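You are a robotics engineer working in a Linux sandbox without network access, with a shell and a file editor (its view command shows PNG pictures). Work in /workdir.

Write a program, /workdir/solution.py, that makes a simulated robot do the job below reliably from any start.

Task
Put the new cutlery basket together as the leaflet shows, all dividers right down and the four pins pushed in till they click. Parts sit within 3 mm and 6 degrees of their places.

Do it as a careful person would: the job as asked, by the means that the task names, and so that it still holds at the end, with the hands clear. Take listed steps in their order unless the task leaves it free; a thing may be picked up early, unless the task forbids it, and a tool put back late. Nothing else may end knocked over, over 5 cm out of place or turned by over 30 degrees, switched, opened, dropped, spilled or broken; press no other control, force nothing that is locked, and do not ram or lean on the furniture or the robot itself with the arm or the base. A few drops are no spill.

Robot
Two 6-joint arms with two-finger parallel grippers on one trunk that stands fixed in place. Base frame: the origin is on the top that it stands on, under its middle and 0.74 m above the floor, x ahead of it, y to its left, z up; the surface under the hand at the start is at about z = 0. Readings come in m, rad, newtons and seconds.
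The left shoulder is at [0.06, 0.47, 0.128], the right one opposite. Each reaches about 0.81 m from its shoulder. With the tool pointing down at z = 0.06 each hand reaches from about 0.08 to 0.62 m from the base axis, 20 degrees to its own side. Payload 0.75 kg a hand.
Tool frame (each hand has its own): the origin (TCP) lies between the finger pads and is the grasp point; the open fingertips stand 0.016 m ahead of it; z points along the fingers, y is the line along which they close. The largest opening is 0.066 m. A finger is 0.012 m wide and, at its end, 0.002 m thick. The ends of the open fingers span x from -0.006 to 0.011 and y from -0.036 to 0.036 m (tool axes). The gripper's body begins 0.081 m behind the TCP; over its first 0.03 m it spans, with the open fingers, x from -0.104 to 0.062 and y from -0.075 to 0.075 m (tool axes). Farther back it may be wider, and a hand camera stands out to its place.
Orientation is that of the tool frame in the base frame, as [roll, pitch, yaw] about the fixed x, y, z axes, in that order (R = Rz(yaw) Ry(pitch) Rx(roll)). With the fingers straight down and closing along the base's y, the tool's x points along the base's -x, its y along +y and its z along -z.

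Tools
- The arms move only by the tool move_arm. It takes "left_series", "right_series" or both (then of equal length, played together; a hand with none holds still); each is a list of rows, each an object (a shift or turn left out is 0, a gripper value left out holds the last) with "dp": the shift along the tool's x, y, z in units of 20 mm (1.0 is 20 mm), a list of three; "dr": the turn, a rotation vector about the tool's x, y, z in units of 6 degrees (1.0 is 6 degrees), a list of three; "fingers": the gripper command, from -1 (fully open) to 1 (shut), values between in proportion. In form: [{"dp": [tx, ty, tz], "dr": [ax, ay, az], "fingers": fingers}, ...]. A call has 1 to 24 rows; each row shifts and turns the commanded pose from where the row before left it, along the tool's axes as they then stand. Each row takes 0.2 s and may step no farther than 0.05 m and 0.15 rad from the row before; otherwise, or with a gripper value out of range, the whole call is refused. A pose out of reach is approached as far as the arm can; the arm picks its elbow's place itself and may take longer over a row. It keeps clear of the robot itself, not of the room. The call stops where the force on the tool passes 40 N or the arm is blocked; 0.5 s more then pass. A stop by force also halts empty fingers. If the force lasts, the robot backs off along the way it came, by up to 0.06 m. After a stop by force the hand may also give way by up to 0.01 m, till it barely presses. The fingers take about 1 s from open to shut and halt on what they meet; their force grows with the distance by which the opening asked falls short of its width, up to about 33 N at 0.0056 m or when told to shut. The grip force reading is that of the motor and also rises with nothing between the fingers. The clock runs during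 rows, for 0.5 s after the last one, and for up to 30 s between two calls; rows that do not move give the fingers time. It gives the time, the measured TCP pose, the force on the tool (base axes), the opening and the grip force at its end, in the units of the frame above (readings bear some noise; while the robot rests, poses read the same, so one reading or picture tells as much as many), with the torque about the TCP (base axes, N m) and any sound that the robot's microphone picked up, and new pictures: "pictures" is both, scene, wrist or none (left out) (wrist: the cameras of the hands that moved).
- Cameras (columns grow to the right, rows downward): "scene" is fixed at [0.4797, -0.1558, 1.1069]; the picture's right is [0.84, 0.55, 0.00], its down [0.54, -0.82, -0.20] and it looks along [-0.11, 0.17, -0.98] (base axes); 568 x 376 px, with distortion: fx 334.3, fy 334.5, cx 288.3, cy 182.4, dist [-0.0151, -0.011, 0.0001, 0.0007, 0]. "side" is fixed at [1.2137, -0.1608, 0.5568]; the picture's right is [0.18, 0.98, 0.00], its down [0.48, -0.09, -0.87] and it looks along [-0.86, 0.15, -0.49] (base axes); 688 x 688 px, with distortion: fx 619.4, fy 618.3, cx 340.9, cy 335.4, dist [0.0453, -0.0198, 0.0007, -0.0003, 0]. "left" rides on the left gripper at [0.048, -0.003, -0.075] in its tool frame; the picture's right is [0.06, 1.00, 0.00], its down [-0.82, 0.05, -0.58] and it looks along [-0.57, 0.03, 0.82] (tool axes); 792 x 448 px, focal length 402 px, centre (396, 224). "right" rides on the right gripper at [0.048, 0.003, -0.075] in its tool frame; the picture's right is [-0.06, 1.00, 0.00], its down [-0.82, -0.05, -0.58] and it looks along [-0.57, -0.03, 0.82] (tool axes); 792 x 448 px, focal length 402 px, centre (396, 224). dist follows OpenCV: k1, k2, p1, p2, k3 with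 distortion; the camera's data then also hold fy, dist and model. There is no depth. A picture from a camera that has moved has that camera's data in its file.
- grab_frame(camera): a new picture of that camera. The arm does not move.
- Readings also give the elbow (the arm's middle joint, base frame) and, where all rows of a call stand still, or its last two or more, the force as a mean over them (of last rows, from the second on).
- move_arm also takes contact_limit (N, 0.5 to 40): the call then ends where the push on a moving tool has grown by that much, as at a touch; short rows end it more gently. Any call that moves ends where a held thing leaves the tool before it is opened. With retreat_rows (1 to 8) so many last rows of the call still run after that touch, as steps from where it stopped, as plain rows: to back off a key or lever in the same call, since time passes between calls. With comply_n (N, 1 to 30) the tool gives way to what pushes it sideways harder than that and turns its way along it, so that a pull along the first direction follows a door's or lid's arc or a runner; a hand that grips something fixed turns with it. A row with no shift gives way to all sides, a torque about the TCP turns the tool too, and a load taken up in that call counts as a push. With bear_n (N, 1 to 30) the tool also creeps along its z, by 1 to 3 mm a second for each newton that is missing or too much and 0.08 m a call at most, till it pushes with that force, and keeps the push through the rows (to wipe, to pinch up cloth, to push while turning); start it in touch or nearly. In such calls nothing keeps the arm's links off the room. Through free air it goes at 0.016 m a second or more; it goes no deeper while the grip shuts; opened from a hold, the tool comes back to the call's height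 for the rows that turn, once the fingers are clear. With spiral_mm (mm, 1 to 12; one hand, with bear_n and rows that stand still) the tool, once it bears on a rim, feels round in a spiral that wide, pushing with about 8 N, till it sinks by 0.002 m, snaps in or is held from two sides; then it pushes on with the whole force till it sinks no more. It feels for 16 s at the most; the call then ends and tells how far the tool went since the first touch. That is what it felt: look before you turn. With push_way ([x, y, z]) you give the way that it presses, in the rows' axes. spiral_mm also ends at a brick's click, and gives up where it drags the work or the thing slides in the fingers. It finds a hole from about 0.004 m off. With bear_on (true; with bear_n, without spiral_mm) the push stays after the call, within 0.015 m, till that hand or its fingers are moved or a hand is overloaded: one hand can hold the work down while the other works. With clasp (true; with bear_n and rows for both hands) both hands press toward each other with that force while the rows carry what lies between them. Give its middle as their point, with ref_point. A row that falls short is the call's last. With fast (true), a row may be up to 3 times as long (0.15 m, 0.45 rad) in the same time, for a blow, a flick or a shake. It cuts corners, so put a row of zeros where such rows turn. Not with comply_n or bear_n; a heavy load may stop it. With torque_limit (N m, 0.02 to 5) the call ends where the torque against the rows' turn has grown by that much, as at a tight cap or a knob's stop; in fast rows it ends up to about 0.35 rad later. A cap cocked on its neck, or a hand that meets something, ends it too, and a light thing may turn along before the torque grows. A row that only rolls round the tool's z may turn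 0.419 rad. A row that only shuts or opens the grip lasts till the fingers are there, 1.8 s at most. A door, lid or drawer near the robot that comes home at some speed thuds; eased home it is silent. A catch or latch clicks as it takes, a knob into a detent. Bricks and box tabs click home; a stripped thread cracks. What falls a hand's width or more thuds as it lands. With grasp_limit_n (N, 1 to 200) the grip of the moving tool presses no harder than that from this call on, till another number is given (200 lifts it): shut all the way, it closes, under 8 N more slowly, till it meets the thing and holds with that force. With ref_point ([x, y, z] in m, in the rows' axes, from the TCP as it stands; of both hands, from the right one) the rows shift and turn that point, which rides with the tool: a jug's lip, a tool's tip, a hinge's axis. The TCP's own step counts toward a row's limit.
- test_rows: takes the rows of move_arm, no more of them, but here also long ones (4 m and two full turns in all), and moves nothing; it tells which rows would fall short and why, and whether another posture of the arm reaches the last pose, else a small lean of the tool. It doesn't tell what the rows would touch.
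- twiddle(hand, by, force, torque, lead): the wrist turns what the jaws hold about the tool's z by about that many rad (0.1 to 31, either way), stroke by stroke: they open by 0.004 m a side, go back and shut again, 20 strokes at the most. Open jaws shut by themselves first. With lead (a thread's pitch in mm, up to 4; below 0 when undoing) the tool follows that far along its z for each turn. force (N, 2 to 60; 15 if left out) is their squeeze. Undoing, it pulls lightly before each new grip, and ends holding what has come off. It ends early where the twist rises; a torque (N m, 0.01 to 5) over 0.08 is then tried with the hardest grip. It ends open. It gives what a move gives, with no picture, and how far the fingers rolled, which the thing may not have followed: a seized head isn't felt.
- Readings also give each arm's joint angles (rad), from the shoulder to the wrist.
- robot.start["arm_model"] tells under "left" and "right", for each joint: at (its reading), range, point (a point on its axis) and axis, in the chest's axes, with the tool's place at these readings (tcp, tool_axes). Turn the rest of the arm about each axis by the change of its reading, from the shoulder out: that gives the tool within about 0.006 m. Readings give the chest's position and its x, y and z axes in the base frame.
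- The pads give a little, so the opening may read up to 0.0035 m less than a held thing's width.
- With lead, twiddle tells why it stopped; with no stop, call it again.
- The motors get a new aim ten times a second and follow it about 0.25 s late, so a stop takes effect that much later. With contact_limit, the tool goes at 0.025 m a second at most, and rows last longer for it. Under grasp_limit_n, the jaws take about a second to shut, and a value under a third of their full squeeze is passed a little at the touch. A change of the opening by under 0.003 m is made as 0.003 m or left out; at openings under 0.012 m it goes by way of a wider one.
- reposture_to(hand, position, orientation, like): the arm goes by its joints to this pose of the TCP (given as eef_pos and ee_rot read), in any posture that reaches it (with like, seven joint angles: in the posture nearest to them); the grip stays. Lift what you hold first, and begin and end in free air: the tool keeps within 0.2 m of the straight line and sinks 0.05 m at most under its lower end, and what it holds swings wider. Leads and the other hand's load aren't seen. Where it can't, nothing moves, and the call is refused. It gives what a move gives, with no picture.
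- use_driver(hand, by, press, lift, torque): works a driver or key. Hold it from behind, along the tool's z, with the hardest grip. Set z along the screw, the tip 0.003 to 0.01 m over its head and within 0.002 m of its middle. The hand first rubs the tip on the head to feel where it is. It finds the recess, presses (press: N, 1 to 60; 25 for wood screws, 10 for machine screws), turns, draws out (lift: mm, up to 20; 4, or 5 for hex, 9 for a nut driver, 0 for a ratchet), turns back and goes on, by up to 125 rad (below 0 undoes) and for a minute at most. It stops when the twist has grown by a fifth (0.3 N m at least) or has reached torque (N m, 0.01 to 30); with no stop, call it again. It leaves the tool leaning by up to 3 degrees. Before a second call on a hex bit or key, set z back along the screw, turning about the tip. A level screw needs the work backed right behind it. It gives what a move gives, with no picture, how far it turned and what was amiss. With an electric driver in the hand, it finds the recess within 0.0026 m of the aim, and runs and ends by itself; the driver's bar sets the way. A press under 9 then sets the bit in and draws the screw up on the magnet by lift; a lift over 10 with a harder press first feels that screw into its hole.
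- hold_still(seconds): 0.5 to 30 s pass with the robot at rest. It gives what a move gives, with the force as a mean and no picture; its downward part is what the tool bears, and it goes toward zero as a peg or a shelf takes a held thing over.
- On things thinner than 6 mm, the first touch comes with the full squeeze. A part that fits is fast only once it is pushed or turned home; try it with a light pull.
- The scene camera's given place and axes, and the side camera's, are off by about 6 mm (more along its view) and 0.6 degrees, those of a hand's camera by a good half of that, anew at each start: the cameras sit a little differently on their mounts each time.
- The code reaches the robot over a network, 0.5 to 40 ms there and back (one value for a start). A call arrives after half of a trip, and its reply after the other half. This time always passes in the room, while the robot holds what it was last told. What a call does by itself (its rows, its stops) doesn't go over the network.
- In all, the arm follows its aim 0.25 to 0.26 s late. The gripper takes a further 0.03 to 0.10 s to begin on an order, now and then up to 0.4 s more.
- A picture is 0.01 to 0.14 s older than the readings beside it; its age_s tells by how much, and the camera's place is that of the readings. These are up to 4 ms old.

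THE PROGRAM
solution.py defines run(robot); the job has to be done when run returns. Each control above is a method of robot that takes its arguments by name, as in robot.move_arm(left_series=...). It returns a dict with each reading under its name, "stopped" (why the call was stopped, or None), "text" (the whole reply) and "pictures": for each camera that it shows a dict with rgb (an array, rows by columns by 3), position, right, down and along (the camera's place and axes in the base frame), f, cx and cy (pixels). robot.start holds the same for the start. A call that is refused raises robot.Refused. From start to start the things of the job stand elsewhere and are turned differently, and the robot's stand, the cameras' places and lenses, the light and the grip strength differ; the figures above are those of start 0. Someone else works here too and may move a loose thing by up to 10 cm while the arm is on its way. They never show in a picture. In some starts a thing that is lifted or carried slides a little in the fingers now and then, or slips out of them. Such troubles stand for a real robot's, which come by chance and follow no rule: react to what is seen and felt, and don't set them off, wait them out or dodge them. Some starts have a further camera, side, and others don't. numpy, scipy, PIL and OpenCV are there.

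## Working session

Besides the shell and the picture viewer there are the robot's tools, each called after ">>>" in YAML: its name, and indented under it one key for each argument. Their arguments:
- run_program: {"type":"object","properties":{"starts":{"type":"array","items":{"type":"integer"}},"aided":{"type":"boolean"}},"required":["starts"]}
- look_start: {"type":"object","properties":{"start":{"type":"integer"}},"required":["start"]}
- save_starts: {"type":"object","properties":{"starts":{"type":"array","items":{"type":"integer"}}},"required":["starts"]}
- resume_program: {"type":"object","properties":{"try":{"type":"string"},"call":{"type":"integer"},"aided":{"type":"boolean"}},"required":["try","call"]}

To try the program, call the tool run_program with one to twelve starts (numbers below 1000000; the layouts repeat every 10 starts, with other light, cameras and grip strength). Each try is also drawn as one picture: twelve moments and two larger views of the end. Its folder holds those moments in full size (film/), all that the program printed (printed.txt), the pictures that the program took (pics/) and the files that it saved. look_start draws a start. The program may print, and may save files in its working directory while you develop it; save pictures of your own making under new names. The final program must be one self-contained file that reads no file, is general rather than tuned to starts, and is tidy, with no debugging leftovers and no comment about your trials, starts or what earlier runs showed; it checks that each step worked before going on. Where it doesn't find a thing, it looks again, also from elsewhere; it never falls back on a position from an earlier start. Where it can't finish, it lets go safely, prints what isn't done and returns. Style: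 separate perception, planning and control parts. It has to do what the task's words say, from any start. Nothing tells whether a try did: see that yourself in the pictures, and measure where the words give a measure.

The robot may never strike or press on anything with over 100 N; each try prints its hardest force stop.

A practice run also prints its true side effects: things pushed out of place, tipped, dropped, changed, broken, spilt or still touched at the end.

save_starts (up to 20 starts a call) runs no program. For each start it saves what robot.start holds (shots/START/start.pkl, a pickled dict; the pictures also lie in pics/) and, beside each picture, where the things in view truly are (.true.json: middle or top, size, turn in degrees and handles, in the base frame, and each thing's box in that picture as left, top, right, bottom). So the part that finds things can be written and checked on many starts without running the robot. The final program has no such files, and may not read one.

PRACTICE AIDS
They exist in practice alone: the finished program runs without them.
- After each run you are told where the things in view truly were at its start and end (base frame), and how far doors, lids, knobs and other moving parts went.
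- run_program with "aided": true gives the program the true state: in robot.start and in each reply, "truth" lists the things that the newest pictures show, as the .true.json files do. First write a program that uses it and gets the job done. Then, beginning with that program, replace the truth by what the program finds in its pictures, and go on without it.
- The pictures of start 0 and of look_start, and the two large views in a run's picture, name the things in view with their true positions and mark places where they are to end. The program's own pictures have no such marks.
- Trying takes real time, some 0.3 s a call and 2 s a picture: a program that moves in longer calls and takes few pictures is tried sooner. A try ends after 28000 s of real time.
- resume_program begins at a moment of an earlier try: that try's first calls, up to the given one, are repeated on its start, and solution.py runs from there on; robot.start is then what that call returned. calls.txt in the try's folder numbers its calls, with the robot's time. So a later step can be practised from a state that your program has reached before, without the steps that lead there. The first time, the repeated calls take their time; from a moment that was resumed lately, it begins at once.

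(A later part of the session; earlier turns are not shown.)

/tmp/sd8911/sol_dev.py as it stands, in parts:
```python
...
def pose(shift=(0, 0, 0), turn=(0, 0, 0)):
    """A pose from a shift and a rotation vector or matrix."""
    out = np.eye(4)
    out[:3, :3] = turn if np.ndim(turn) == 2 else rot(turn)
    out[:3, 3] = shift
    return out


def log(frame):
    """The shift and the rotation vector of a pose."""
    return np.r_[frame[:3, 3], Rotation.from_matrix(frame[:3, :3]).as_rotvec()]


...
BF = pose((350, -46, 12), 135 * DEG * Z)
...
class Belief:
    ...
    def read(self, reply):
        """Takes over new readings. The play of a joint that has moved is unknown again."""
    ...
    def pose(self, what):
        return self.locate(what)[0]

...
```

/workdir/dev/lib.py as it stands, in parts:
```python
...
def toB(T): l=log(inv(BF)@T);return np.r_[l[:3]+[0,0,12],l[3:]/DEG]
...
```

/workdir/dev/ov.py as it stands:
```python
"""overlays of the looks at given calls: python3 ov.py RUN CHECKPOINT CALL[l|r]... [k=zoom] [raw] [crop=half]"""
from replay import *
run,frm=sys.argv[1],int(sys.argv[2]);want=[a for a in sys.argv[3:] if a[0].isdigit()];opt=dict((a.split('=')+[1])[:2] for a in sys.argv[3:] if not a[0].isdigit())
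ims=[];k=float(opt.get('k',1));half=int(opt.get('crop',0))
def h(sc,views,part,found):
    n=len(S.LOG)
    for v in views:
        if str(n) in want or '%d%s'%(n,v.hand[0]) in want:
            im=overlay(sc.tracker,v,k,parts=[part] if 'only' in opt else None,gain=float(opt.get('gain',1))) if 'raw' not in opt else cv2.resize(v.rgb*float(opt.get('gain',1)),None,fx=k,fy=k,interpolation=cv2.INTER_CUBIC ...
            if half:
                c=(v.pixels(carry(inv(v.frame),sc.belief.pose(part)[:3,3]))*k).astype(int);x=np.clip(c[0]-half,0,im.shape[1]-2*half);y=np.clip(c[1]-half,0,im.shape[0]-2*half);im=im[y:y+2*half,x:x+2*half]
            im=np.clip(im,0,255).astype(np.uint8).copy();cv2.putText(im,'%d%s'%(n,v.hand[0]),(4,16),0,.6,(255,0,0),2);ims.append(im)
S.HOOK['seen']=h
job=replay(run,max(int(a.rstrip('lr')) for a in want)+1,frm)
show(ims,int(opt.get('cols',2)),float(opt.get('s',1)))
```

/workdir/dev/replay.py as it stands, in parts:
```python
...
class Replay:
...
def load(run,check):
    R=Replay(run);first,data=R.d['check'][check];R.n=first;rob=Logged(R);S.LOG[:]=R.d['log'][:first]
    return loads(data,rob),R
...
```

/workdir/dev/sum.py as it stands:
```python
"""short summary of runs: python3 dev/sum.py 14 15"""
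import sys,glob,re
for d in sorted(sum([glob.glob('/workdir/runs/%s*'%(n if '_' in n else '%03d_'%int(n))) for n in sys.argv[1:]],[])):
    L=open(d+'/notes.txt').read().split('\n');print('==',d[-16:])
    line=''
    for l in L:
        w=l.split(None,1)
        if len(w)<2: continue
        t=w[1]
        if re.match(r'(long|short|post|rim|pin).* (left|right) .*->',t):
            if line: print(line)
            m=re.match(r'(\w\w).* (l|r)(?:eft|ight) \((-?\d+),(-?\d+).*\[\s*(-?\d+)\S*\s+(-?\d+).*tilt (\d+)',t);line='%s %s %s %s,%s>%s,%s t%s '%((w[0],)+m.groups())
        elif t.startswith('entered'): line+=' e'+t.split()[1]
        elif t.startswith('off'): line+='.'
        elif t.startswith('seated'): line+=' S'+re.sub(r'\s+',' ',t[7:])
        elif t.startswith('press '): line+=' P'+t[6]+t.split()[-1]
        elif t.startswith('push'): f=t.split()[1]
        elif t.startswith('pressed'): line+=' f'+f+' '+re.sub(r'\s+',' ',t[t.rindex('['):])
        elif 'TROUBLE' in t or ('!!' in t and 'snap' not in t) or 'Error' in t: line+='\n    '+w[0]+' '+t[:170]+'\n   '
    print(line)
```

>>> run_program:
  starts: [120,121,122,123,124,125,126,127,128,129,130,131]

```text
start 120: the program ran to its end; ended at 1075 s after 770 calls; force stops 0; side effects: none; picture: runs/029_start120/film.png
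truly, at the start (base frame, m): long divider middle [0.506, -0.159, 0.037], turned -135.0 degrees; long divider middle [0.535, -0.189, 0.037], turned -135.0 degrees; long divider middle [0.565, -0.219, 0.037], turned -135.0 degrees; short divider middle [0.595, -0.248, 0.037], turned -135.0 degrees; short divider middle [0.624, -0.278, 0.037], turned -135.0 degrees; short divider middle [0.654, -0.308, 0.037], turned -135.0 degrees; basket rim middle [0.161, 0.186, 0.022], turned -135.0 degrees; corner post middle [0.221, 0.193, 0.037], turned 135.0 degrees; corner post middle [0.154, 0.126, 0.037], turned 135.0 degrees; corner post middle [0.167, 0.246, 0.037], turned 135.0 degrees; corner post middle [0.1, 0.179, 0.037], turned 135.0 degrees; locking pin middle [0.53, 0.007, 0.056], turned 135.0 degrees; locking pin middle [0.488, 0.049, 0.056], turned 135.0 degrees; locking pin middle [0.445, 0.092, 0.056], turned 135.0 degrees; locking pin middle [0.403, 0.134, 0.056], turned 135.0 degrees; basket bottom middle [0.35, -0.046, 0.042], turned 135.0 degrees
truly, at the end (base frame, m): long divider middle [0.387, -0.009, 0.042], turned -45.0 degrees; long divider middle [0.351, -0.045, 0.042], turned -45.0 degrees; long divider middle [0.314, -0.082, 0.042], turned -45.0 degrees; short divider middle [0.303, 0.002, 0.042], turned -135.0 degrees; short divider middle [0.351, -0.045, 0.042], turned -135.0 degrees; short divider middle [0.398, -0.092, 0.042], turned -135.0 degrees; basket rim middle [0.35, -0.046, 0.116], turned -45.0 degrees; corner post middle [0.181, -0.025, 0.087], turned 119.0 degrees; corner post middle [0.371, -0.216, 0.087], turned -32.0 degrees; corner post middle [0.329, 0.124, 0.087], turned 150.0 degrees; corner post middle [0.52, -0.067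, 0.087], turned 87.0 degrees; locking pin middle [0.329, 0.124, 0.094], turned 129.0 degrees; locking pin middle [0.181, -0.025, 0.094], turned 107.0 degrees; locking pin middle [0.52, -0.067, 0.094], turned -163.0 degrees; locking pin middle [0.372, -0.215, 0.094], turned -120.0 degrees; cutlery basket leaflet middle [0.165, -0.286, 0.133], turned 148.0 degrees
The basket is put together; all four pins clicked.
767   move right 25 (-307,293,358|-21) 
770 calls 206 pictures 1705 s

start 121: the program ran to its end; ended at 1156 s after 769 calls; force stops 0; side effects: none; picture: runs/029_start121/film.png
truly, at the start (base frame, m): long divider middle [0.506, -0.159, 0.037], turned -135.0 degrees; long divider middle [0.535, -0.189, 0.037], turned -135.0 degrees; long divider middle [0.565, -0.219, 0.037], turned -135.0 degrees; short divider middle [0.595, -0.248, 0.037], turned -135.0 degrees; short divider middle [0.624, -0.278, 0.037], turned -135.0 degrees; short divider middle [0.654, -0.308, 0.037], turned -135.0 degrees; basket rim middle [0.161, 0.186, 0.022], turned -135.0 degrees; corner post middle [0.221, 0.193, 0.037], turned 135.0 degrees; corner post middle [0.154, 0.126, 0.037], turned 135.0 degrees; corner post middle [0.167, 0.246, 0.037], turned 135.0 degrees; corner post middle [0.1, 0.179, 0.037], turned 135.0 degrees; locking pin middle [0.53, 0.007, 0.056], turned 135.0 degrees; locking pin middle [0.488, 0.049, 0.056], turned 135.0 degrees; locking pin middle [0.445, 0.092, 0.056], turned 135.0 degrees; locking pin middle [0.403, 0.134, 0.056], turned 135.0 degrees; basket bottom middle [0.35, -0.046, 0.042], turned 135.0 degrees
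truly, at the end (base frame, m): long divider middle [0.386, -0.01, 0.042], turned -45.0 degrees; long divider middle [0.35, -0.047, 0.042], turned -45.0 degrees; long divider middle [0.314, -0.083, 0.042], turned -45.0 degrees; short divider middle [0.303, 0.001, 0.042], turned -135.0 degrees; short divider middle [0.35, -0.048, 0.042], turned -135.0 degrees; short divider middle [0.397, -0.093, 0.042], turned -135.0 degrees; basket rim middle [0.35, -0.047, 0.116], turned -45.0 degrees; corner post middle [0.18, -0.026, 0.087], turned 121.0 degrees; corner post middle [0.519, -0.068, 0.087], turned 105.0 degrees; corner post middle [0.329, 0.123, 0.087], turned 136.0 degrees; corner post middle [0.371, -0.217, 0.087], turned -44.0 degrees; locking pin middle [0.329, 0.123, 0.094], turned 137.0 degrees; locking pin middle [0.18, -0.025, 0.095], turned 116.0 degrees; locking pin middle [0.519, -0.068, 0.094], turned -132.0 degrees; locking pin middle [0.371, -0.216, 0.094], turned 146.0 degrees; cutlery basket leaflet middle [0.143, -0.266, 0.133], turned 146.0 degrees
The basket is put together; all four pins clicked.
767   move right 23 (-307,293,358|-21) 
769 calls 199 pictures 1867 s

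start 122: the program ran to its end; ended at 974 s after 744 calls; force stops 0; side effects: none; picture: runs/029_start122/film.png
truly, at the start (base frame, m): long divider middle [0.506, -0.159, 0.037], turned -135.0 degrees; long divider middle [0.535, -0.189, 0.037], turned -135.0 degrees; long divider middle [0.565, -0.219, 0.037], turned -135.0 degrees; short divider middle [0.595, -0.248, 0.037], turned -135.0 degrees; short divider middle [0.624, -0.278, 0.037], turned -135.0 degrees; short divider middle [0.654, -0.308, 0.037], turned -135.0 degrees; basket rim middle [0.161, 0.186, 0.022], turned -135.0 degrees; corner post middle [0.221, 0.193, 0.037], turned 135.0 degrees; corner post middle [0.154, 0.126, 0.037], turned 135.0 degrees; corner post middle [0.167, 0.246, 0.037], turned 135.0 degrees; corner post middle [0.1, 0.179, 0.037], turned 135.0 degrees; locking pin middle [0.53, 0.007, 0.056], turned 135.0 degrees; locking pin middle [0.488, 0.049, 0.056], turned 135.0 degrees; locking pin middle [0.445, 0.092, 0.056], turned 135.0 degrees; locking pin middle [0.403, 0.134, 0.056], turned 135.0 degrees; basket bottom middle [0.35, -0.046, 0.042], turned 135.0 degrees
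truly, at the end (base frame, m): long divider middle [0.386, -0.01, 0.042], turned -45.0 degrees; long divider middle [0.349, -0.046, 0.042], turned -45.0 degrees; long divider middle [0.313, -0.083, 0.042], turned -45.0 degrees; short divider middle [0.302, 0.001, 0.042], turned -135.0 degrees; short divider middle [0.35, -0.046, 0.042], turned -135.0 degrees; short divider middle [0.396, -0.094, 0.042], turned -135.0 degrees; basket rim middle [0.349, -0.046, 0.116], turned -45.0 degrees; corner post middle [0.179, -0.025, 0.087], turned 118.0 degrees; corner post middle [0.37, -0.216, 0.087], turned -151.0 degrees; corner post middle [0.328, 0.123, 0.087], turned 150.0 degrees; corner post middle [0.519, -0.068, 0.087], turned -47.0 degrees; locking pin middle [0.328, 0.123, 0.094], turned 157.0 degrees; locking pin middle [0.37, -0.216, 0.094], turned 113.0 degrees; locking pin middle [0.18, -0.025, 0.094], turned 136.0 degrees; locking pin middle [0.519, -0.068, 0.095], turned -149.0 degrees; cutlery basket leaflet middle [0.197, -0.266, 0.133], turned 139.0 degrees
The basket is put together; all four pins clicked.
742   move right 22 (-307,293,358|-21) 
744 calls 214 pictures 1630 s

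start 123: the program ran to its end; ended at 927 s after 688 calls; force stops 0; side effects: none; picture: runs/029_start123/film.png
truly, at the start (base frame, m): long divider middle [0.506, -0.159, 0.037], turned -135.0 degrees; long divider middle [0.535, -0.189, 0.037], turned -135.0 degrees; long divider middle [0.565, -0.219, 0.037], turned -135.0 degrees; short divider middle [0.595, -0.248, 0.037], turned -135.0 degrees; short divider middle [0.624, -0.278, 0.037], turned -135.0 degrees; short divider middle [0.654, -0.308, 0.037], turned -135.0 degrees; basket rim middle [0.161, 0.186, 0.022], turned -135.0 degrees; corner post middle [0.221, 0.193, 0.037], turned 135.0 degrees; corner post middle [0.154, 0.126, 0.037], turned 135.0 degrees; corner post middle [0.167, 0.246, 0.037], turned 135.0 degrees; corner post middle [0.409, 0.179, 0.025], turned -119.0 degrees; locking pin middle [0.53, 0.007, 0.056], turned 135.0 degrees; locking pin middle [0.488, 0.049, 0.056], turned 135.0 degrees; locking pin middle [0.445, 0.092, 0.056], turned 135.0 degrees; locking pin middle [0.403, 0.134, 0.056], turned 135.0 degrees; cutlery basket leaflet middle [0.25, -0.298, 0.133], turned 139.0 degrees
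truly, at the end (base frame, m): long divider middle [0.387, -0.01, 0.042], turned -45.0 degrees; long divider middle [0.35, -0.046, 0.042], turned -45.0 degrees; long divider middle [0.314, -0.083, 0.042], turned -45.0 degrees; short divider middle [0.398, -0.093, 0.042], turned -135.0 degrees; short divider middle [0.35, -0.046, 0.042], turned -135.0 degrees; short divider middle [0.303, 0.0, 0.042], turned -135.0 degrees; basket rim middle [0.35, -0.047, 0.116], turned -45.0 degrees; corner post middle [0.52, -0.068, 0.087], turned -5.0 degrees; corner post middle [0.371, -0.216, 0.087], turned -149.0 degrees; corner post middle [0.181, -0.025, 0.087], turned 118.0 degrees; corner post middle [0.329, 0.123, 0.087], turned -74.0 degrees; locking pin middle [0.329, 0.123, 0.094], turned 153.0 degrees; locking pin middle [0.52, -0.068, 0.094], turned 137.0 degrees; locking pin middle [0.371, -0.216, 0.094], turned 118.0 degrees; locking pin middle [0.18, -0.025, 0.094], turned 174.0 degrees; cutlery basket leaflet middle [0.25, -0.298, 0.133], turned 139.0 degrees
The basket is put together; all four pins clicked.
686   move right 22 (-307,293,358|-21) 
688 calls 187 pictures 1554 s

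start 124: the simulator could not run this start; take another

start 125: the program ran to its end; ended at 946 s after 734 calls; force stops 0; side effects: none; picture: runs/029_start125/film.png
truly, at the start (base frame, m): long divider middle [0.506, -0.159, 0.037], turned -135.0 degrees; long divider middle [0.535, -0.189, 0.037], turned -135.0 degrees; long divider middle [0.565, -0.219, 0.037], turned -135.0 degrees; short divider middle [0.595, -0.248, 0.037], turned -135.0 degrees; short divider middle [0.624, -0.278, 0.037], turned -135.0 degrees; short divider middle [0.654, -0.308, 0.037], turned -135.0 degrees; basket rim middle [0.161, 0.186, 0.022], turned -135.0 degrees; corner post middle [0.221, 0.193, 0.037], turned 135.0 degrees; corner post middle [0.154, 0.126, 0.037], turned 135.0 degrees; corner post middle [0.167, 0.246, 0.037], turned 135.0 degrees; corner post middle [0.1, 0.179, 0.037], turned 135.0 degrees; locking pin middle [0.53, 0.007, 0.056], turned 135.0 degrees; locking pin middle [0.488, 0.049, 0.056], turned 135.0 degrees; locking pin middle [0.445, 0.092, 0.056], turned 135.0 degrees; locking pin middle [0.403, 0.134, 0.056], turned 135.0 degrees; basket bottom middle [0.35, -0.046, 0.042], turned 135.0 degrees
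truly, at the end (base frame, m): long divider middle [0.386, -0.01, 0.042], turned -45.0 degrees; long divider middle [0.35, -0.046, 0.042], turned -45.0 degrees; long divider middle [0.314, -0.083, 0.042], turned -45.0 degrees; short divider middle [0.302, 0.001, 0.042], turned -135.0 degrees; short divider middle [0.397, -0.093, 0.042], turned -135.0 degrees; short divider middle [0.35, -0.047, 0.042], turned -135.0 degrees; basket rim middle [0.35, -0.047, 0.116], turned -45.0 degrees; corner post middle [0.18, -0.025, 0.087], turned 119.0 degrees; corner post middle [0.371, -0.216, 0.087], turned -150.0 degrees; corner post middle [0.329, 0.123, 0.087], turned 151.0 degrees; corner post middle [0.52, -0.068, 0.087], turned -47.0 degrees; locking pin middle [0.329, 0.123, 0.094], turned 154.0 degrees; locking pin middle [0.52, -0.067, 0.094], turned 136.0 degrees; locking pin middle [0.371, -0.216, 0.094], turned -121.0 degrees; locking pin middle [0.18, -0.025, 0.094], turned -179.0 degrees; cutlery basket leaflet middle [0.217, -0.274, 0.133], turned 135.0 degrees
The basket is put together; all four pins clicked.
732   move right 22 (-307,293,358|-21) 
734 calls 220 pictures 1622 s

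start 126: the program ran to its end; ended at 1075 s after 809 calls; force stops 0; side effects: none; picture: runs/029_start126/film.png
truly, at the start (base frame, m): long divider middle [0.506, -0.159, 0.037], turned -135.0 degrees; long divider middle [0.535, -0.189, 0.037], turned -135.0 degrees; long divider middle [0.565, -0.219, 0.037], turned -135.0 degrees; short divider middle [0.595, -0.248, 0.037], turned -135.0 degrees; short divider middle [0.624, -0.278, 0.037], turned -135.0 degrees; short divider middle [0.654, -0.308, 0.037], turned -135.0 degrees; basket rim middle [0.161, 0.186, 0.022], turned -135.0 degrees; corner post middle [0.221, 0.193, 0.037], turned 135.0 degrees; corner post middle [0.373, 0.194, 0.037], turned 21.0 degrees; corner post middle [0.167, 0.246, 0.037], turned 135.0 degrees; corner post middle [0.1, 0.179, 0.037], turned 135.0 degrees; locking pin middle [0.53, 0.007, 0.056], turned 135.0 degrees; locking pin middle [0.488, 0.049, 0.056], turned 135.0 degrees; locking pin middle [0.445, 0.092, 0.056], turned 135.0 degrees; locking pin middle [0.403, 0.134, 0.056], turned 135.0 degrees; basket bottom middle [0.35, -0.046, 0.042], turned 135.0 degrees
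truly, at the end (base frame, m): long divider middle [0.387, -0.009, 0.042], turned -45.0 degrees; long divider middle [0.35, -0.045, 0.042], turned -45.0 degrees; long divider middle [0.313, -0.081, 0.042], turned -45.0 degrees; short divider middle [0.303, 0.003, 0.042], turned -135.0 degrees; short divider middle [0.397, -0.092, 0.042], turned -135.0 degrees; short divider middle [0.351, -0.045, 0.042], turned -135.0 degrees; basket rim middle [0.35, -0.046, 0.116], turned -45.0 degrees; corner post middle [0.52, -0.067, 0.087], turned 13.0 degrees; corner post middle [0.18, -0.024, 0.087], turned -8.0 degrees; corner post middle [0.329, 0.124, 0.087], turned 136.0 degrees; corner post middle [0.371, -0.216, 0.087], turned -46.0 degrees; locking pin middle [0.329, 0.124, 0.094], turned 129.0 degrees; locking pin middle [0.18, -0.024, 0.094], turned 121.0 degrees; locking pin middle [0.52, -0.067, 0.094], turned -127.0 degrees; locking pin middle [0.371, -0.215, 0.094], turned 179.0 degrees; cutlery basket leaflet middle [0.186, -0.263, 0.133], turned 136.0 degrees
The basket is put together; all four pins clicked.
806   move right 26 (-307,293,358|-21) 
809 calls 217 pictures 1743 s

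start 127: the program ran to its end; ended at 1087 s after 784 calls; force stops 0; side effects: none; picture: runs/029_start127/film.png
truly, at the start (base frame, m): long divider middle [0.506, -0.159, 0.037], turned -135.0 degrees; long divider middle [0.535, -0.189, 0.037], turned -135.0 degrees; long divider middle [0.565, -0.219, 0.037], turned -135.0 degrees; short divider middle [0.595, -0.248, 0.037], turned -135.0 degrees; short divider middle [0.624, -0.278, 0.037], turned -135.0 degrees; short divider middle [0.654, -0.308, 0.037], turned -135.0 degrees; basket rim middle [0.161, 0.186, 0.022], turned -135.0 degrees; corner post middle [0.221, 0.193, 0.037], turned 135.0 degrees; corner post middle [0.154, 0.126, 0.037], turned 135.0 degrees; corner post middle [0.167, 0.246, 0.037], turned 135.0 degrees; corner post middle [0.1, 0.179, 0.037], turned 135.0 degrees; locking pin middle [0.53, 0.007, 0.056], turned 135.0 degrees; locking pin middle [0.488, 0.049, 0.056], turned 135.0 degrees; locking pin middle [0.445, 0.092, 0.056], turned 135.0 degrees; locking pin middle [0.403, 0.134, 0.056], turned 135.0 degrees; basket bottom middle [0.35, -0.046, 0.042], turned 135.0 degrees
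truly, at the end (base frame, m): long divider middle [0.387, -0.01, 0.042], turned -45.0 degrees; long divider middle [0.35, -0.046, 0.042], turned -45.0 degrees; long divider middle [0.313, -0.082, 0.042], turned -45.0 degrees; short divider middle [0.303, 0.001, 0.042], turned -135.0 degrees; short divider middle [0.396, -0.094, 0.042], turned -135.0 degrees; short divider middle [0.35, -0.045, 0.042], turned -135.0 degrees; basket rim middle [0.35, -0.046, 0.116], turned -45.0 degrees; corner post middle [0.18, -0.024, 0.087], turned 118.0 degrees; corner post middle [0.52, -0.068, 0.087], turned 103.0 degrees; corner post middle [0.33, 0.123, 0.087], turned 151.0 degrees; corner post middle [0.37, -0.216, 0.087], turned -50.0 degrees; locking pin middle [0.329, 0.124, 0.094], turned 149.0 degrees; locking pin middle [0.18, -0.024, 0.094], turned 119.0 degrees; locking pin middle [0.519, -0.068, 0.094], turned 175.0 degrees; locking pin middle [0.37, -0.216, 0.094], turned -154.0 degrees; cutlery basket leaflet middle [0.158, -0.273, 0.133], turned 141.0 degrees
The basket is put together; all four pins clicked.
782   move right 22 (-307,293,358|-21) 
784 calls 206 pictures 1760 s

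start 128: the program ran to its end; ended at 945 s after 668 calls; force stops 0; side effects: none; picture: runs/029_start128/film.png
truly, at the start (base frame, m): long divider middle [0.506, -0.159, 0.037], turned -135.0 degrees; long divider middle [0.535, -0.189, 0.037], turned -135.0 degrees; long divider middle [0.565, -0.219, 0.037], turned -135.0 degrees; short divider middle [0.595, -0.248, 0.037], turned -135.0 degrees; short divider middle [0.624, -0.278, 0.037], turned -135.0 degrees; short divider middle [0.654, -0.308, 0.037], turned -135.0 degrees; basket rim middle [0.161, 0.186, 0.022], turned -135.0 degrees; corner post middle [0.376, 0.169, 0.037], turned 102.0 degrees; corner post middle [0.154, 0.126, 0.037], turned 135.0 degrees; corner post middle [0.167, 0.246, 0.037], turned 135.0 degrees; corner post middle [0.1, 0.179, 0.037], turned 135.0 degrees; locking pin middle [0.53, 0.007, 0.056], turned 135.0 degrees; locking pin middle [0.488, 0.049, 0.056], turned 135.0 degrees; locking pin middle [0.445, 0.092, 0.056], turned 135.0 degrees; locking pin middle [0.403, 0.134, 0.056], turned 135.0 degrees; basket bottom middle [0.35, -0.046, 0.042], turned 135.0 degrees
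truly, at the end (base frame, m): long divider middle [0.386, -0.009, 0.042], turned -45.0 degrees; long divider middle [0.35, -0.045, 0.042], turned -45.0 degrees; long divider middle [0.314, -0.082, 0.042], turned -45.0 degrees; short divider middle [0.303, 0.002, 0.042], turned -135.0 degrees; short divider middle [0.35, -0.045, 0.042], turned -135.0 degrees; short divider middle [0.397, -0.092, 0.042], turned -135.0 degrees; basket rim middle [0.35, -0.045, 0.116], turned -45.0 degrees; corner post middle [0.328, 0.124, 0.087], turned 101.0 degrees; corner post middle [0.371, -0.215, 0.087], turned -15.0 degrees; corner post middle [0.519, -0.067, 0.087], turned -61.0 degrees; corner post middle [0.18, -0.024, 0.087], turned 136.0 degrees; locking pin middle [0.329, 0.124, 0.094], turned 116.0 degrees; locking pin middle [0.371, -0.215, 0.094], turned 122.0 degrees; locking pin middle [0.18, -0.024, 0.094], turned 147.0 degrees; locking pin middle [0.519, -0.067, 0.095], turned -110.0 degrees; cutlery basket leaflet middle [0.21, -0.288, 0.133], turned 142.0 degrees
The basket is put together; all four pins clicked.
666   move right 22 (-307,293,358|-21) 
668 calls 184 pictures 1519 s

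start 129: the program ran to its end; ended at 1034 s after 756 calls; force stops 0; side effects: none; picture: runs/029_start129/film.png
truly, at the start (base frame, m): long divider middle [0.506, -0.159, 0.037], turned -135.0 degrees; long divider middle [0.535, -0.189, 0.037], turned -135.0 degrees; long divider middle [0.565, -0.219, 0.037], turned -135.0 degrees; short divider middle [0.595, -0.248, 0.037], turned -135.0 degrees; short divider middle [0.624, -0.278, 0.037], turned -135.0 degrees; short divider middle [0.654, -0.308, 0.037], turned -135.0 degrees; basket rim middle [0.161, 0.186, 0.022], turned -135.0 degrees; corner post middle [0.373, 0.192, 0.037], turned 165.0 degrees; corner post middle [0.154, 0.126, 0.037], turned 135.0 degrees; corner post middle [0.167, 0.246, 0.037], turned 135.0 degrees; corner post middle [0.1, 0.179, 0.037], turned 135.0 degrees; locking pin middle [0.53, 0.007, 0.056], turned 135.0 degrees; locking pin middle [0.488, 0.049, 0.056], turned 135.0 degrees; locking pin middle [0.445, 0.092, 0.056], turned 135.0 degrees; locking pin middle [0.403, 0.134, 0.056], turned 135.0 degrees; basket bottom middle [0.35, -0.046, 0.042], turned 135.0 degrees
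truly, at the end (base frame, m): long divider middle [0.387, -0.009, 0.042], turned -45.0 degrees; long divider middle [0.35, -0.045, 0.042], turned -45.0 degrees; long divider middle [0.314, -0.081, 0.042], turned -45.0 degrees; short divider middle [0.303, 0.003, 0.042], turned -135.0 degrees; short divider middle [0.351, -0.045, 0.042], turned -135.0 degrees; short divider middle [0.398, -0.092, 0.042], turned -135.0 degrees; basket rim middle [0.351, -0.045, 0.116], turned -45.0 degrees; corner post middle [0.181, -0.023, 0.087], turned 136.0 degrees; corner post middle [0.372, -0.215, 0.087], turned 91.0 degrees; corner post middle [0.52, -0.066, 0.087], turned -51.0 degrees; corner post middle [0.329, 0.124, 0.087], turned 151.0 degrees; locking pin middle [0.329, 0.125, 0.094], turned 141.0 degrees; locking pin middle [0.18, -0.024, 0.094], turned 117.0 degrees; locking pin middle [0.52, -0.067, 0.094], turned -136.0 degrees; locking pin middle [0.371, -0.215, 0.094], turned 174.0 degrees; cutlery basket leaflet middle [0.141, -0.256, 0.133], turned 133.0 degrees
The basket is put together; all four pins clicked.
754   move right 23 (-307,293,358|-21) 
756 calls 224 pictures 1704 s

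start 130: the program ran to its end; ended at 1047 s after 738 calls; force stops 0; side effects: none; picture: runs/029_start130/film.png
truly, at the start (base frame, m): long divider middle [0.506, -0.159, 0.037], turned -135.0 degrees; long divider middle [0.535, -0.189, 0.037], turned -135.0 degrees; long divider middle [0.565, -0.219, 0.037], turned -135.0 degrees; short divider middle [0.595, -0.248, 0.037], turned -135.0 degrees; short divider middle [0.624, -0.278, 0.037], turned -135.0 degrees; short divider middle [0.654, -0.308, 0.037], turned -135.0 degrees; basket rim middle [0.161, 0.186, 0.022], turned -135.0 degrees; corner post middle [0.221, 0.193, 0.037], turned 135.0 degrees; corner post middle [0.154, 0.126, 0.037], turned 135.0 degrees; corner post middle [0.167, 0.246, 0.037], turned 135.0 degrees; corner post middle [0.1, 0.179, 0.037], turned 135.0 degrees; locking pin middle [0.53, 0.007, 0.056], turned 135.0 degrees; locking pin middle [0.488, 0.049, 0.056], turned 135.0 degrees; locking pin middle [0.445, 0.092, 0.056], turned 135.0 degrees; locking pin middle [0.403, 0.134, 0.056], turned 135.0 degrees; basket bottom middle [0.35, -0.046, 0.042], turned 135.0 degrees
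truly, at the end (base frame, m): long divider middle [0.386, -0.009, 0.042], turned -45.0 degrees; long divider middle [0.35, -0.045, 0.042], turned -45.0 degrees; long divider middle [0.314, -0.082, 0.042], turned -45.0 degrees; short divider middle [0.398, -0.092, 0.042], turned -135.0 degrees; short divider middle [0.35, -0.044, 0.042], turned -135.0 degrees; short divider middle [0.303, 0.002, 0.042], turned -135.0 degrees; basket rim middle [0.35, -0.045, 0.116], turned -45.0 degrees; corner post middle [0.181, -0.024, 0.087], turned 119.0 degrees; corner post middle [0.52, -0.066, 0.087], turned 104.0 degrees; corner post middle [0.329, 0.125, 0.087], turned 150.0 degrees; corner post middle [0.371, -0.216, 0.087], turned -46.0 degrees; locking pin middle [0.329, 0.124, 0.094], turned 136.0 degrees; locking pin middle [0.18, -0.024, 0.095], turned 120.0 degrees; locking pin middle [0.52, -0.067, 0.094], turned 165.0 degrees; locking pin middle [0.371, -0.215, 0.094], turned -127.0 degrees; cutlery basket leaflet middle [0.164, -0.287, 0.133], turned 148.0 degrees
The basket is put together; all four pins clicked.
736   move right 22 (-307,293,358|-21) 
738 calls 195 pictures 1671 s

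start 131: the program ran to its end; ended at 1767 s after 1103 calls; force stops 0; side effects: none; picture: runs/029_start131/film.png
truly, at the start (base frame, m): long divider middle [0.506, -0.159, 0.037], turned -135.0 degrees; long divider middle [0.535, -0.189, 0.037], turned -135.0 degrees; long divider middle [0.565, -0.219, 0.037], turned -135.0 degrees; short divider middle [0.595, -0.248, 0.037], turned -135.0 degrees; short divider middle [0.624, -0.278, 0.037], turned -135.0 degrees; short divider middle [0.654, -0.308, 0.037], turned -135.0 degrees; basket rim middle [0.161, 0.186, 0.022], turned -135.0 degrees; corner post middle [0.221, 0.193, 0.037], turned 135.0 degrees; corner post middle [0.154, 0.126, 0.037], turned 135.0 degrees; corner post middle [0.167, 0.246, 0.037], turned 135.0 degrees; corner post middle [0.1, 0.179, 0.037], turned 135.0 degrees; locking pin middle [0.53, 0.007, 0.056], turned 135.0 degrees; locking pin middle [0.488, 0.049, 0.056], turned 135.0 degrees; locking pin middle [0.445, 0.092, 0.056], turned 135.0 degrees; locking pin middle [0.403, 0.134, 0.056], turned 135.0 degrees; basket bottom middle [0.35, -0.046, 0.042], turned 135.0 degrees
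truly, at the end (base frame, m): long divider middle [0.374, -0.019, 0.042], turned -47.0 degrees; long divider middle [0.336, -0.054, 0.042], turned -47.0 degrees; long divider middle [0.299, -0.089, 0.042], turned -47.0 degrees; short divider middle [0.291, -0.006, 0.042], turned -137.0 degrees; short divider middle [0.337, -0.053, 0.042], turned -137.0 degrees; short divider middle [0.381, -0.103, 0.042], turned -137.0 degrees; basket rim middle [0.336, -0.055, 0.116], turned -47.0 degrees; corner post middle [0.168, -0.027, 0.087], turned 117.0 degrees; corner post middle [0.352, -0.225, 0.087], turned 99.0 degrees; corner post middle [0.322, 0.116, 0.087], turned 141.0 degrees; corner post middle [0.505, -0.082, 0.087], turned 73.0 degrees; locking pin middle [0.321, 0.116, 0.094], turned 130.0 degrees; locking pin middle [0.168, -0.027, 0.094], turned 143.0 degrees; locking pin middle [0.505, -0.082, 0.094], turned -134.0 degrees; locking pin middle [0.351, -0.225, 0.094], turned 170.0 degrees; cutlery basket leaflet middle [0.143, -0.266, 0.133], turned 146.0 degrees
Trouble: the right arm was stopped: stopped in row 8 (right hand): the held thing left the tool; the commanded pose is now the measured one.
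Trouble: the right arm was stopped: stopped in row 7 (right hand): the held thing left the tool; the commanded pose is now the measured one.
Trouble: a short divider is not where it was.
The basket is put together; all four pins clicked.
1100   move right 25 (-307,293,358|-21) 
1103 calls 274 pictures 3102 s
```

```bash
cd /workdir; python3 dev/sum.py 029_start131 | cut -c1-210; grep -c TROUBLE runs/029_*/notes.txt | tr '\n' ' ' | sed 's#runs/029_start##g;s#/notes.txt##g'
```

```text
== uns/029_start131
41 lo r -182,-28>0,0 t0 .. e-8.2. S[-0.4 -0.7 -1.7 -0.7 -0.5 -0.1]
74 lo l 7,2>0,-51 t10 .. e-9.2. S[-0.5 1.2 0.1 1.2 -0. -0.1]
125 lo r -224,-27>0,0 t0 .. e-5.7. S[-0.4 -1. -1.5 -1.2 -0.6 0.1]
161 lo r -266,-28>0,51 t10 
    173 !! ['stopped in row 8 (right hand): the held thing left the tool; the commanded pose is now the measured one']
   
    173 TROUBLE the right arm was stopped: stopped in row 8 (right hand): the held thing left the tool; the commanded pose is now the measured one 
   
196 lo r -268,-26>0,51 t10 .. e-6.1. S[ 0.8 -1.5 0.2 -1.5 0. 0. ]
245 sh r -310,-27>66,0 t10 .. e-9.7. S[-0.5 0. -0.2 0.1 -0.1 0.1]
278 sh r -352,-27>0,0 t15 .. e-8.0. S[ 1. 0.6 0.1 -0.3 0.1 -0.1]
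315 sh r -394,-27>-66,0 t20 
    325 !! ['stopped in row 7 (right hand): the held thing left the tool; the commanded pose is now the measured one']
   
    325 TROUBLE the right arm was stopped: stopped in row 7 (right hand): the held thing left the tool; the commanded pose is now the measured one 
   
346 sh r -394,-25>-66,0 t21 
    383 TROUBLE a short divider is not where it was 
   ... e-12.7. S[ 2.3 0.9 1.5 -0.3 0.2 -0. ] Pr10 f24 [1.4 1.1]
506 po r 266,22>-135,105 t20 ... e-8.1. S[ 0.7 0.4 -0.4 -0.3 0.1 -0.4]
550 po r 342,22>-135,-105 t40 ... e-1.1... e-8.0. S[ 0.1 0.1 -0.6 -0.1 1.2 -1. ]
614 po l 265,-73>135,105 t0 ... e-2.4. S[-0.7 0. -0.4 -0.2 0. -0.4]
659 po l 342,-73>135,-105 t1 ..... e-2.0.... e-7.2. S[ 0.4 -0.3 0. 0.1 -0.6 0.1]
756 ri l 305,-26>0,0 t9 .. e-5.8. S[-0.4 0.1 0. 0.1 -0.1 -0. ]
801 pi l 93,-155>-135,105 t79 .... e2.3... e0.3... e-7.7. S[ 0.2 0.8 46.6 -1.2 0.3 -0.1] Pr0 f13 [1.1 1. ]
899 pi l 33,-153>-135,-105 t60 
903 pi l 35,-152>-135,-105 t60 
906 pi l 35,-154>-135,-105 t60 ... e-5.6. S[ 0.7 -2.3 46.8 -0.1 0.8 -0.3] Pr30 f14 [-0.1 -0.7]
967 pi l -27,-151>135,105 t20 .. e3.0... e-7.4. S[-0. -1.2 46.2 1.2 1.1 0.1] Pr0 f12 [-0.4 -0.5]
1047 pi l -87,-148>135,-105 t30 .. e-10.0. S[-0.4 0.1 45.6 -0.2 -0.1 0.4] Pl0 f9 [-0.8 -1. ]
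120:0 121:0 122:0 123:0 125:0 126:0 127:0 128:0 129:0 130:0 131:3 
```

View /workdir/runs/029_start131/film.png

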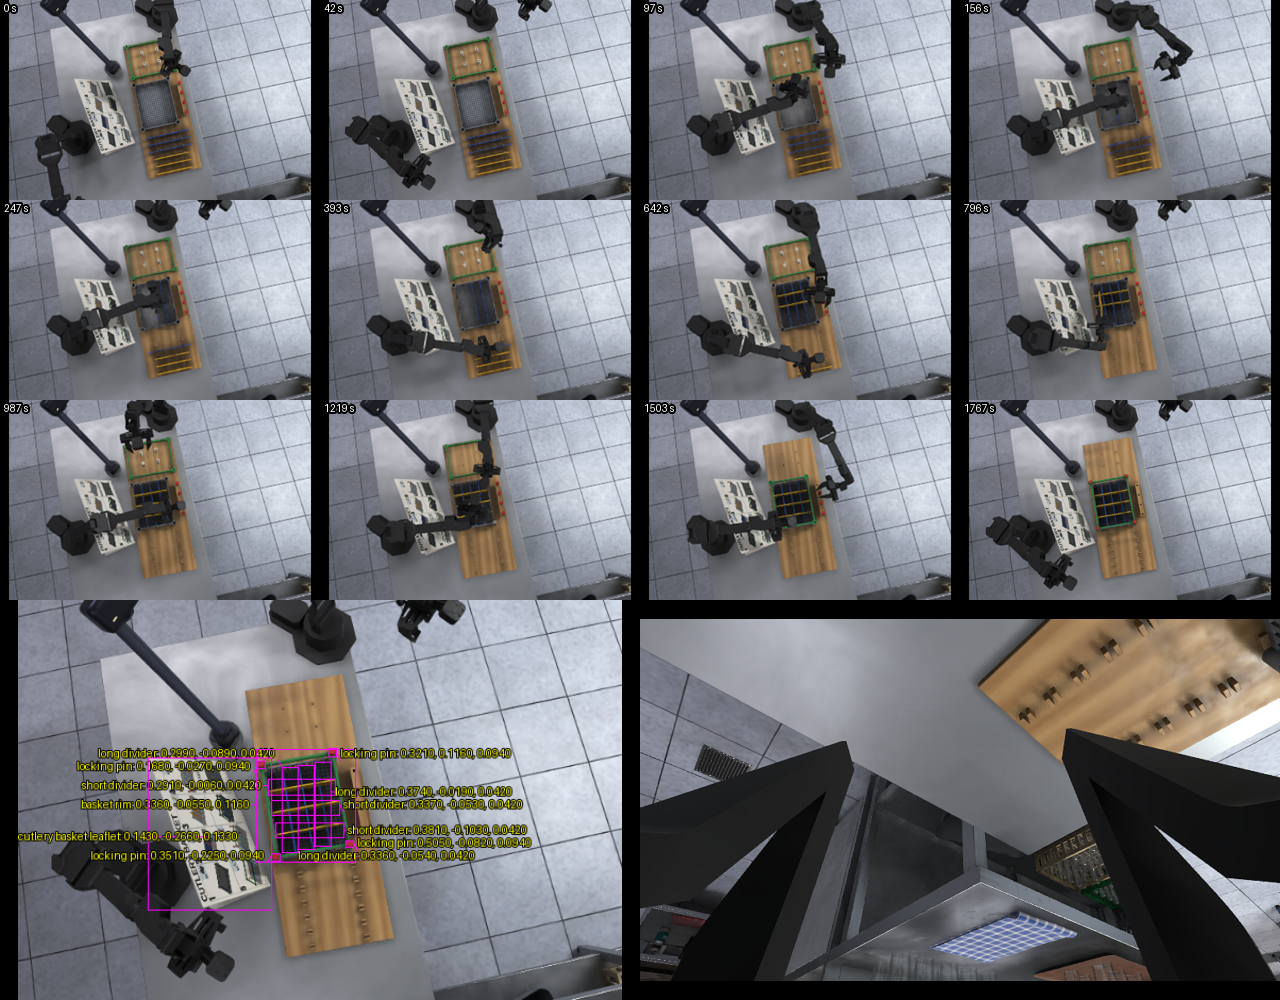

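```bash
cd /workdir/runs/029_start131; awk '$1>=325 && $1<=510' notes.txt | grep -v "  move\|watch\|settle\|lock \|short divider \[(" | cut -c1-175 | head -80
```

```text
325 !! ['stopped in row 7 (right hand): the held thing left the tool; the commanded pose is now the measured one']
325 TROUBLE the right arm was stopped: stopped in row 7 (right hand): the held thing left the tool; the commanded pose is now the measured one 
334 CHECKPOINT 334 883s
335  patch None False
337    see r ba [] 
337  patch right (-397,-26,40|-135)
346    seek short divider [-3.3  0.8  0.8 -1.1 -0.2 -0.2] [] [r85 l89] 0.14
346    seek short divider [ -3.2   1.2   0.5 179.   -0.3   0.3] [] [r82 l61] -0.14
346  traced (-394,-25,36|90) [ 7.2 -0.4 99.7]
346 CHECKPOINT 346 955s
346 short divider right (-394,-25,36|90) -> [-66.5   0. ] tilt 21 (4, 40, array([-26.,   0.,  19.,   0., 170.,   0.]))
349    seek short divider [-6.1 12.8 -6.7 21.9  4.1  0.9] [r89] [r68] 0.00
349    seek short divider [  -5.6   12.9   -6.9 -157.9   -1.3    6.2] [r89] [r65] 0.00
349    see r sh [r89] 
353    see r sh [r82] 
356    see r sh [r79] 
357   gripped 5.2 [ 2.7 -7.6  0.6 -0.   0.1  1.1]
359 CHECKPOINT 359 1009s
366    camera doubted left 0.48
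366    camera doubted right 0.75
366    refit basket [-0.2  0.5  0.7  0.2  0.1 -0. ]
366    seek short divider [-19.3   7.2 -17.9   0.4  27.9  -1.4] [l9 r35] [l95 r18] 0.10
366    seek short divider [ -13.5    1.7  -28.3 -173.5    2.7   42.5] [l9 r35] [l35] 0.00
366    see lr sh [l95 r18] ba28 lo17 lo06 sh-8 pi0- po-8 po-8 po-9 sh-8 ri-7 lo0-
366   examined True [ -2.7  -7.3  -8.6   0.2 -27.7  -1.4]
366   handover 16.8 (-63,85,201|108) [ 76.   -0.  -19.   15.7   0.  179.3]
371    camera doubted left 0.88
371    seek short divider [-28.8   2.1 -11.6  -1.1  -3.9   3. ] [l32] [] 0.00
371    see l sh [l32] ba7 lo9 lo9 sh9 pi9 pi9 pi9 sh8 lo6
375    seek short divider [ 33.1   1.6 -36.7   0.  -36.5   2.3] [l8] [l10] 0.00
375    see l sh [l8] lo7 sh1 lo8
378    camera doubted left 0.93
378    seek short divider [ 49.6   1.1  59.7   0.  -25.9  -0.6] [l0] [] 0.00
378    see l sh [l0] ba8 lo9 lo9 pi9 lo9
381    seek short divider [ 28.5   1.3 -32.2  -0.5 -33.4   3.3] [l11] [l9] 0.00
381    see l sh [l11] ba3 lo8
383    seek short divider [ 32.    1.7 -33.9  -0.1 -35.1   1.4] [l11] [l7] 0.00
383    see l sh [l11] ba4 lo8
383 TROUBLE a short divider is not where it was 
387 CHECKPOINT 387 1250s
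387   handover 16.7 (-31,87,202|-128) [ 76.  -0. -19.   0.  10.  -0.]
392    camera doubted left 0.32
392    see l sh [l82] ba3 lo1 lo1 sh9 lo1
397    camera doubted left 0.83
397    see l sh [l23] ba3 lo9 lo8 sh9 lo9
406    camera doubted left 0.8
406    see l sh [l25] ba3 lo9 lo8 sh9 lo8
411   gripped 2.8 [-0.7  3.9  0.7 -0.6  0.2 -0.1]
417 CHECKPOINT 417 1431s
417   handover 8.9 (50,94,110|-95) [-26.   0.  19.   0. 165.   0.]
422    refit rim [ 3.  -1.9 -0.   0.2 -0.4 -1.1]
422    seek short divider [-46.    2.4  24.8  -0.3 -17.   -1. ] [r62] [r35] 0.00
422    see r sh [r62] ba2 lo1 sh8 po9 po8 po5 sh9 ri7 lo0
426    refit basket [-0.5  9.1  0.1 -0.  -0.  -1.6]
426    see r sh [r67] ba7 sh8 po8 po7 ri8
434    see r sh [r84] ba7 sh9 po8 po6 ri8 lo7
440   gripped 3.2 [ 7.8 -1.6 -1.6  0.2 -0.1 -1. ]
447 CHECKPOINT 447 1665s
453    refit pin [ -1.6 -10.5  -0.1   0.    0.   -0.2]
453    see lr sh [l90] ba77 lo8- lo85 sh97 pi0- pi7- pi0- sh-7 lo88
453    off [-0.2  8.1 54.5 -1.  -0.3  2.7] 0.6 hold [ -3.2  -0.1 -10.8   0.1   1.5   0.1]
464    seek short divider [-0.5  0.2  0.  -0.4 -1.4  1.2] [l93 r58] [l93] 0.00
464    see lr sh [l93 r58] ba77 lo87 lo88 sh97 pi0- pi9- pi0- sh-8 lo88
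464    off [ 1.7  1.1 62.5 -1.  -1.5  0.2] 0.2 hold [ -3.3  -0.1 -11.5  -0.2   1.4   0. ]
474    seek short divider [ 0.1 -0.6 -0.7 -1.2 -0.2 -0. ] [l93 r68] [l93 r74] 0.00
474    see lr sh [l93 r68] ba87 lo87 lo88 sh97 pi0- pi9- pi0- sh-8 lo89
474    off [ 1.6  0.3 64.  -0.9 -1.6 -0.2] 0.2 hold [ -3.2   0.  -11.8   0.    1.5  -0.1]
476    entered -12.7
478    see lr sh [l96] ba77 lo8- lo87 sh97 pi0- pi9- pi0- sh-6 lo88
478    off [-0.4  0.5 42.6 -1.3  1.2  0.3] 0.6 hold [ -3.4   0.  -11.3  -0.    1.5   0. ]
479    lowered 30.0 [0.6, 0.8, 3.3]
480    lowered 14.5 [0.1, 2.0, 3.0]
481    lowered 1.3 [-1.0, 0.3, 9.0]
482    lowered 1.6 [-1.2, -0.1, 16.2]
487    refit pin [ -3.2 -11.8  -0.2   0.1   0.   -0. ]
487    refit pin [-2.2 -9.8 -0.1  0.  -0.   0.1]
487    see lr sh [l94 r86] ba76 lo88 lo85 sh98 pi09 pi99 pi09 sh-7 lo87
487   seated [ 2.3  0.9  1.5 -0.3  0.2 -0. ]
487 CHECKPOINT 487 1779s
487   press right tilt 10
```

```bash
cd /workdir; python3 - <<'E'
import pickle,numpy as np,glob
for f in sorted(glob.glob('runs/029_*/log.pkl')):
    L=pickle.load(open(f,'rb'))['log']
    big=[(i,h[0],np.round(r[h+'_force']).astype(int).tolist()) for i,(n,k,r) in enumerate(L) for h in('left','right') if h+'_force' in r and r[h+'_force'] and np.hypot(*r[h+'_force'][:2])>14]
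    print(f[14:17],'max %.0f N'%max(np.linalg.norm(r[h+'_force']) for n,k,r in L for h in('left','right') if r.get(h+'_force')),len(big),big[:7])
E
```

```text
120 max 24 N 87 [(16, 'r', [-11, -11, -6]), (23, 'r', [6, 15, 8]), (25, 'l', [-12, 8, -10]), (42, 'r', [-9, -13, -8]), (43, 'r', [-12, -11, -7]), (45, 'r', [-10, -10, -6]), (47, 'r', [14, 12, 5])]
121 max 39 N 76 [(16, 'r', [-10, -14, -7]), (19, 'r', [12, 10, 3]), (40, 'r', [-9, -13, -8]), (41, 'r', [-11, -13, -8]), (43, 'r', [17, -1, 9]), (55, 'r', [-12, -9, -2]), (56, 'r', [-12, -8, -3])]
122 max 23 N 80 [(8, 'l', [-10, 12, -5]), (16, 'r', [-11, -14, -9]), (25, 'r', [12, 8, -1]), (36, 'l', [-17, 4, -9]), (39, 'r', [10, 13, 1]), (41, 'r', [8, 12, 0]), (44, 'r', [10, 13, 2])]
123 max 23 N 67 [(16, 'r', [-11, -14, -8]), (21, 'l', [-12, 9, -10]), (27, 'r', [-13, -12, -5]), (42, 'l', [-16, 6, -5]), (45, 'r', [16, 16, 1]), (46, 'l', [-13, 4, -4]), (46, 'r', [17, 16, 2])]
125 max 23 N 68 [(20, 'r', [-11, -12, -6]), (21, 'r', [-13, -12, -6]), (43, 'r', [-14, -15, -5]), (44, 'r', [-12, -12, -4]), (47, 'r', [13, 12, 2]), (50, 'r', [14, 16, 1]), (52, 'r', [10, 11, 0])]
126 max 24 N 123 [(16, 'r', [-14, -12, -8]), (39, 'l', [-16, 6, -8]), (42, 'l', [-15, 6, -7]), (42, 'r', [9, 13, 0]), (43, 'l', [-15, 5, -7]), (44, 'l', [-15, 4, -6]), (45, 'l', [-14, 4, -7])]
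127 max 25 N 101 [(16, 'r', [-13, -11, -8]), (18, 'r', [-14, -12, -8]), (19, 'r', [-13, -12, -8]), (21, 'l', [-11, 9, -7]), (25, 'r', [14, 11, 1]), (26, 'r', [13, 10, 1]), (28, 'r', [13, 8, -1])]
128 max 24 N 79 [(8, 'l', [-8, 12, -6]), (16, 'r', [-12, -14, -9]), (29, 'l', [-12, 8, -10]), (32, 'l', [-11, 9, -9]), (35, 'l', [14, -1, 7]), (44, 'r', [10, 14, 0]), (65, 'l', [10, -17, 1])]
129 max 24 N 100 [(8, 'l', [-9, 12, -5]), (16, 'r', [-13, -12, -8]), (34, 'r', [-10, -11, -4]), (38, 'r', [10, 12, 2]), (39, 'r', [12, 13, 0]), (60, 'l', [-9, 14, -3]), (73, 'l', [-8, 15, -5])]
130 max 23 N 73 [(16, 'r', [-13, -12, -9]), (31, 'r', [-12, -9, -2]), (40, 'r', [10, 15, 0]), (41, 'r', [11, 13, 1]), (47, 'r', [9, 12, 1]), (54, 'r', [10, 11, 1]), (57, 'r', [9, 11, 0])]
131 max 29 N 100 [(16, 'r', [-11, -13, -8]), (25, 'r', [12, 12, 3]), (26, 'r', [10, 11, 2]), (34, 'l', [-10, 9, -10]), (41, 'r', [-12, -9, -3]), (42, 'r', [-12, -8, -4]), (55, 'r', [8, 14, 1])]
```

```bash
cd /workdir/dev; awk '$1>=346 && $1<=366' ../runs/029_start131/notes.txt | grep "move\|settle\|watch" | cut -c1-120; cat > c1.py <<'E'
from replay import *
R=Replay('029_start131');job,_=load('029_start131',346);b=job.belief
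for i in range(346,364):
    n,k,r=R.d['log'][i]
    if n=='grab_frame': print(i,n,k);continue
    b.read(r);h='right'
    print(i,list(k)[0][:5],len(list(k.values())[0]),np.round(toB(b.pose(h))[:3],1),np.round(BF[:3,:3].T@r[h+'_force']),r[h+'_finger_gap'],np.round(b.q[h],3))
E
LOUD= python3 c1.py; LOUD= python3 ov.py 029_start131 346 353 356 366 s=.8
```

```text
346   move right 12 (-364,11,104|31)
352    settle 1 [ 0.6  0.3 -0.1 -0.1  0.1  0.1]
353    settle 0 [ 0.4  0.4 -0.1 -0.1  0.1  0.1]
355    settle 1 [-0.3 -0.   0.1  0.1 -0.2 -0.1]
356    settle 0 [-0.4  0.   0.1  0.1 -0.2 -0.2]
359   move left 32 (358,-372,358|-21)
361   move right 21 (-13,101,222|-14)
362   watch left 1.1
362   move left 31 (129,38,382|40)
366   move right 21 (-63,85,201|108)
346 right 13 [-364.4   10.4  104.2] [ 6. 13. -1.] 0.0656 [ 0.37  0.56  1.21 -0.27  1.05 -0.37]
347 right 1 [-364.4   10.3  104.3] [ 5. 13. -3.] 0.0656 [ 0.37  0.56  1.21 -0.27  1.06 -0.37]
348 grab_frame {'camera': 'right'}
349 right 1 [-364.4    9.7  104.5] [3. 6. 0.] 0.0396 [ 0.37  0.56  1.21 -0.27  1.05 -0.37]
350 right 6 [-373.2    3.1   71.6] [ 7. 11.  0.] 0.0396 [ 0.35  0.62  1.21 -0.26  0.99 -0.38]
351 right 2 [-375.     3.3   71.6] [ 4. 10.  0.] 0.0396 [ 0.35  0.62  1.21 -0.26  0.98 -0.37]
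352 grab_frame {'camera': 'right'}
353 right 4 [-382.    -1.1   54.4] [4. 6. 2.] 0.0396 [ 0.34  0.67  1.2  -0.27  0.95 -0.37]
354 right 2 [-380.8    1.6   52.9] [3. 8. 1.] 0.0396 [ 0.34  0.67  1.2  -0.27  0.97 -0.37]
355 grab_frame {'camera': 'right'}
356 right 1 [-388.5    3.3   54.4] [2. 7. 0.] 0.0052 [ 0.33  0.67  1.19 -0.26  0.96 -0.38]
357 right 9 [-381.6    2.7   95.5] [ -3.  -7. -13.] 0.004 [ 0.34  0.65  1.07 -0.23  1.14 -0.42]
358 right 12 [-382.3    3.4  174.5] [ 9. 16. -4.] 0.0032 [ 0.33  0.65  0.81 -0.2   1.4  -0.48]
359 left_ 24 [-382.8    3.2  174.8] [ 7. 12. -4.] 0.0032 [ 0.33  0.65  0.81 -0.2   1.4  -0.48]
360 left_ 9 [-383.1    2.9  174.8] [ 6. 11. -4.] 0.0032 [ 0.33  0.65  0.8  -0.2   1.4  -0.49]
361 right 22 [-14.3 102.1 221.3] [  2. -10.   3.] 0.0032 [ 0.98 -0.    1.62 -0.01  1.24 -0.02]
362 left_ 24 [-14.1 102.6 221.2] [-1. -8.  1.] 0.0032 [ 0.98 -0.    1.62 -0.01  1.24 -0.01]
363 left_ 8 [-13.8 102.8 221.1] [ 2. -7.  1.] 0.0032 [ 0.98 -0.    1.62 -0.01  1.24 -0.01]
```

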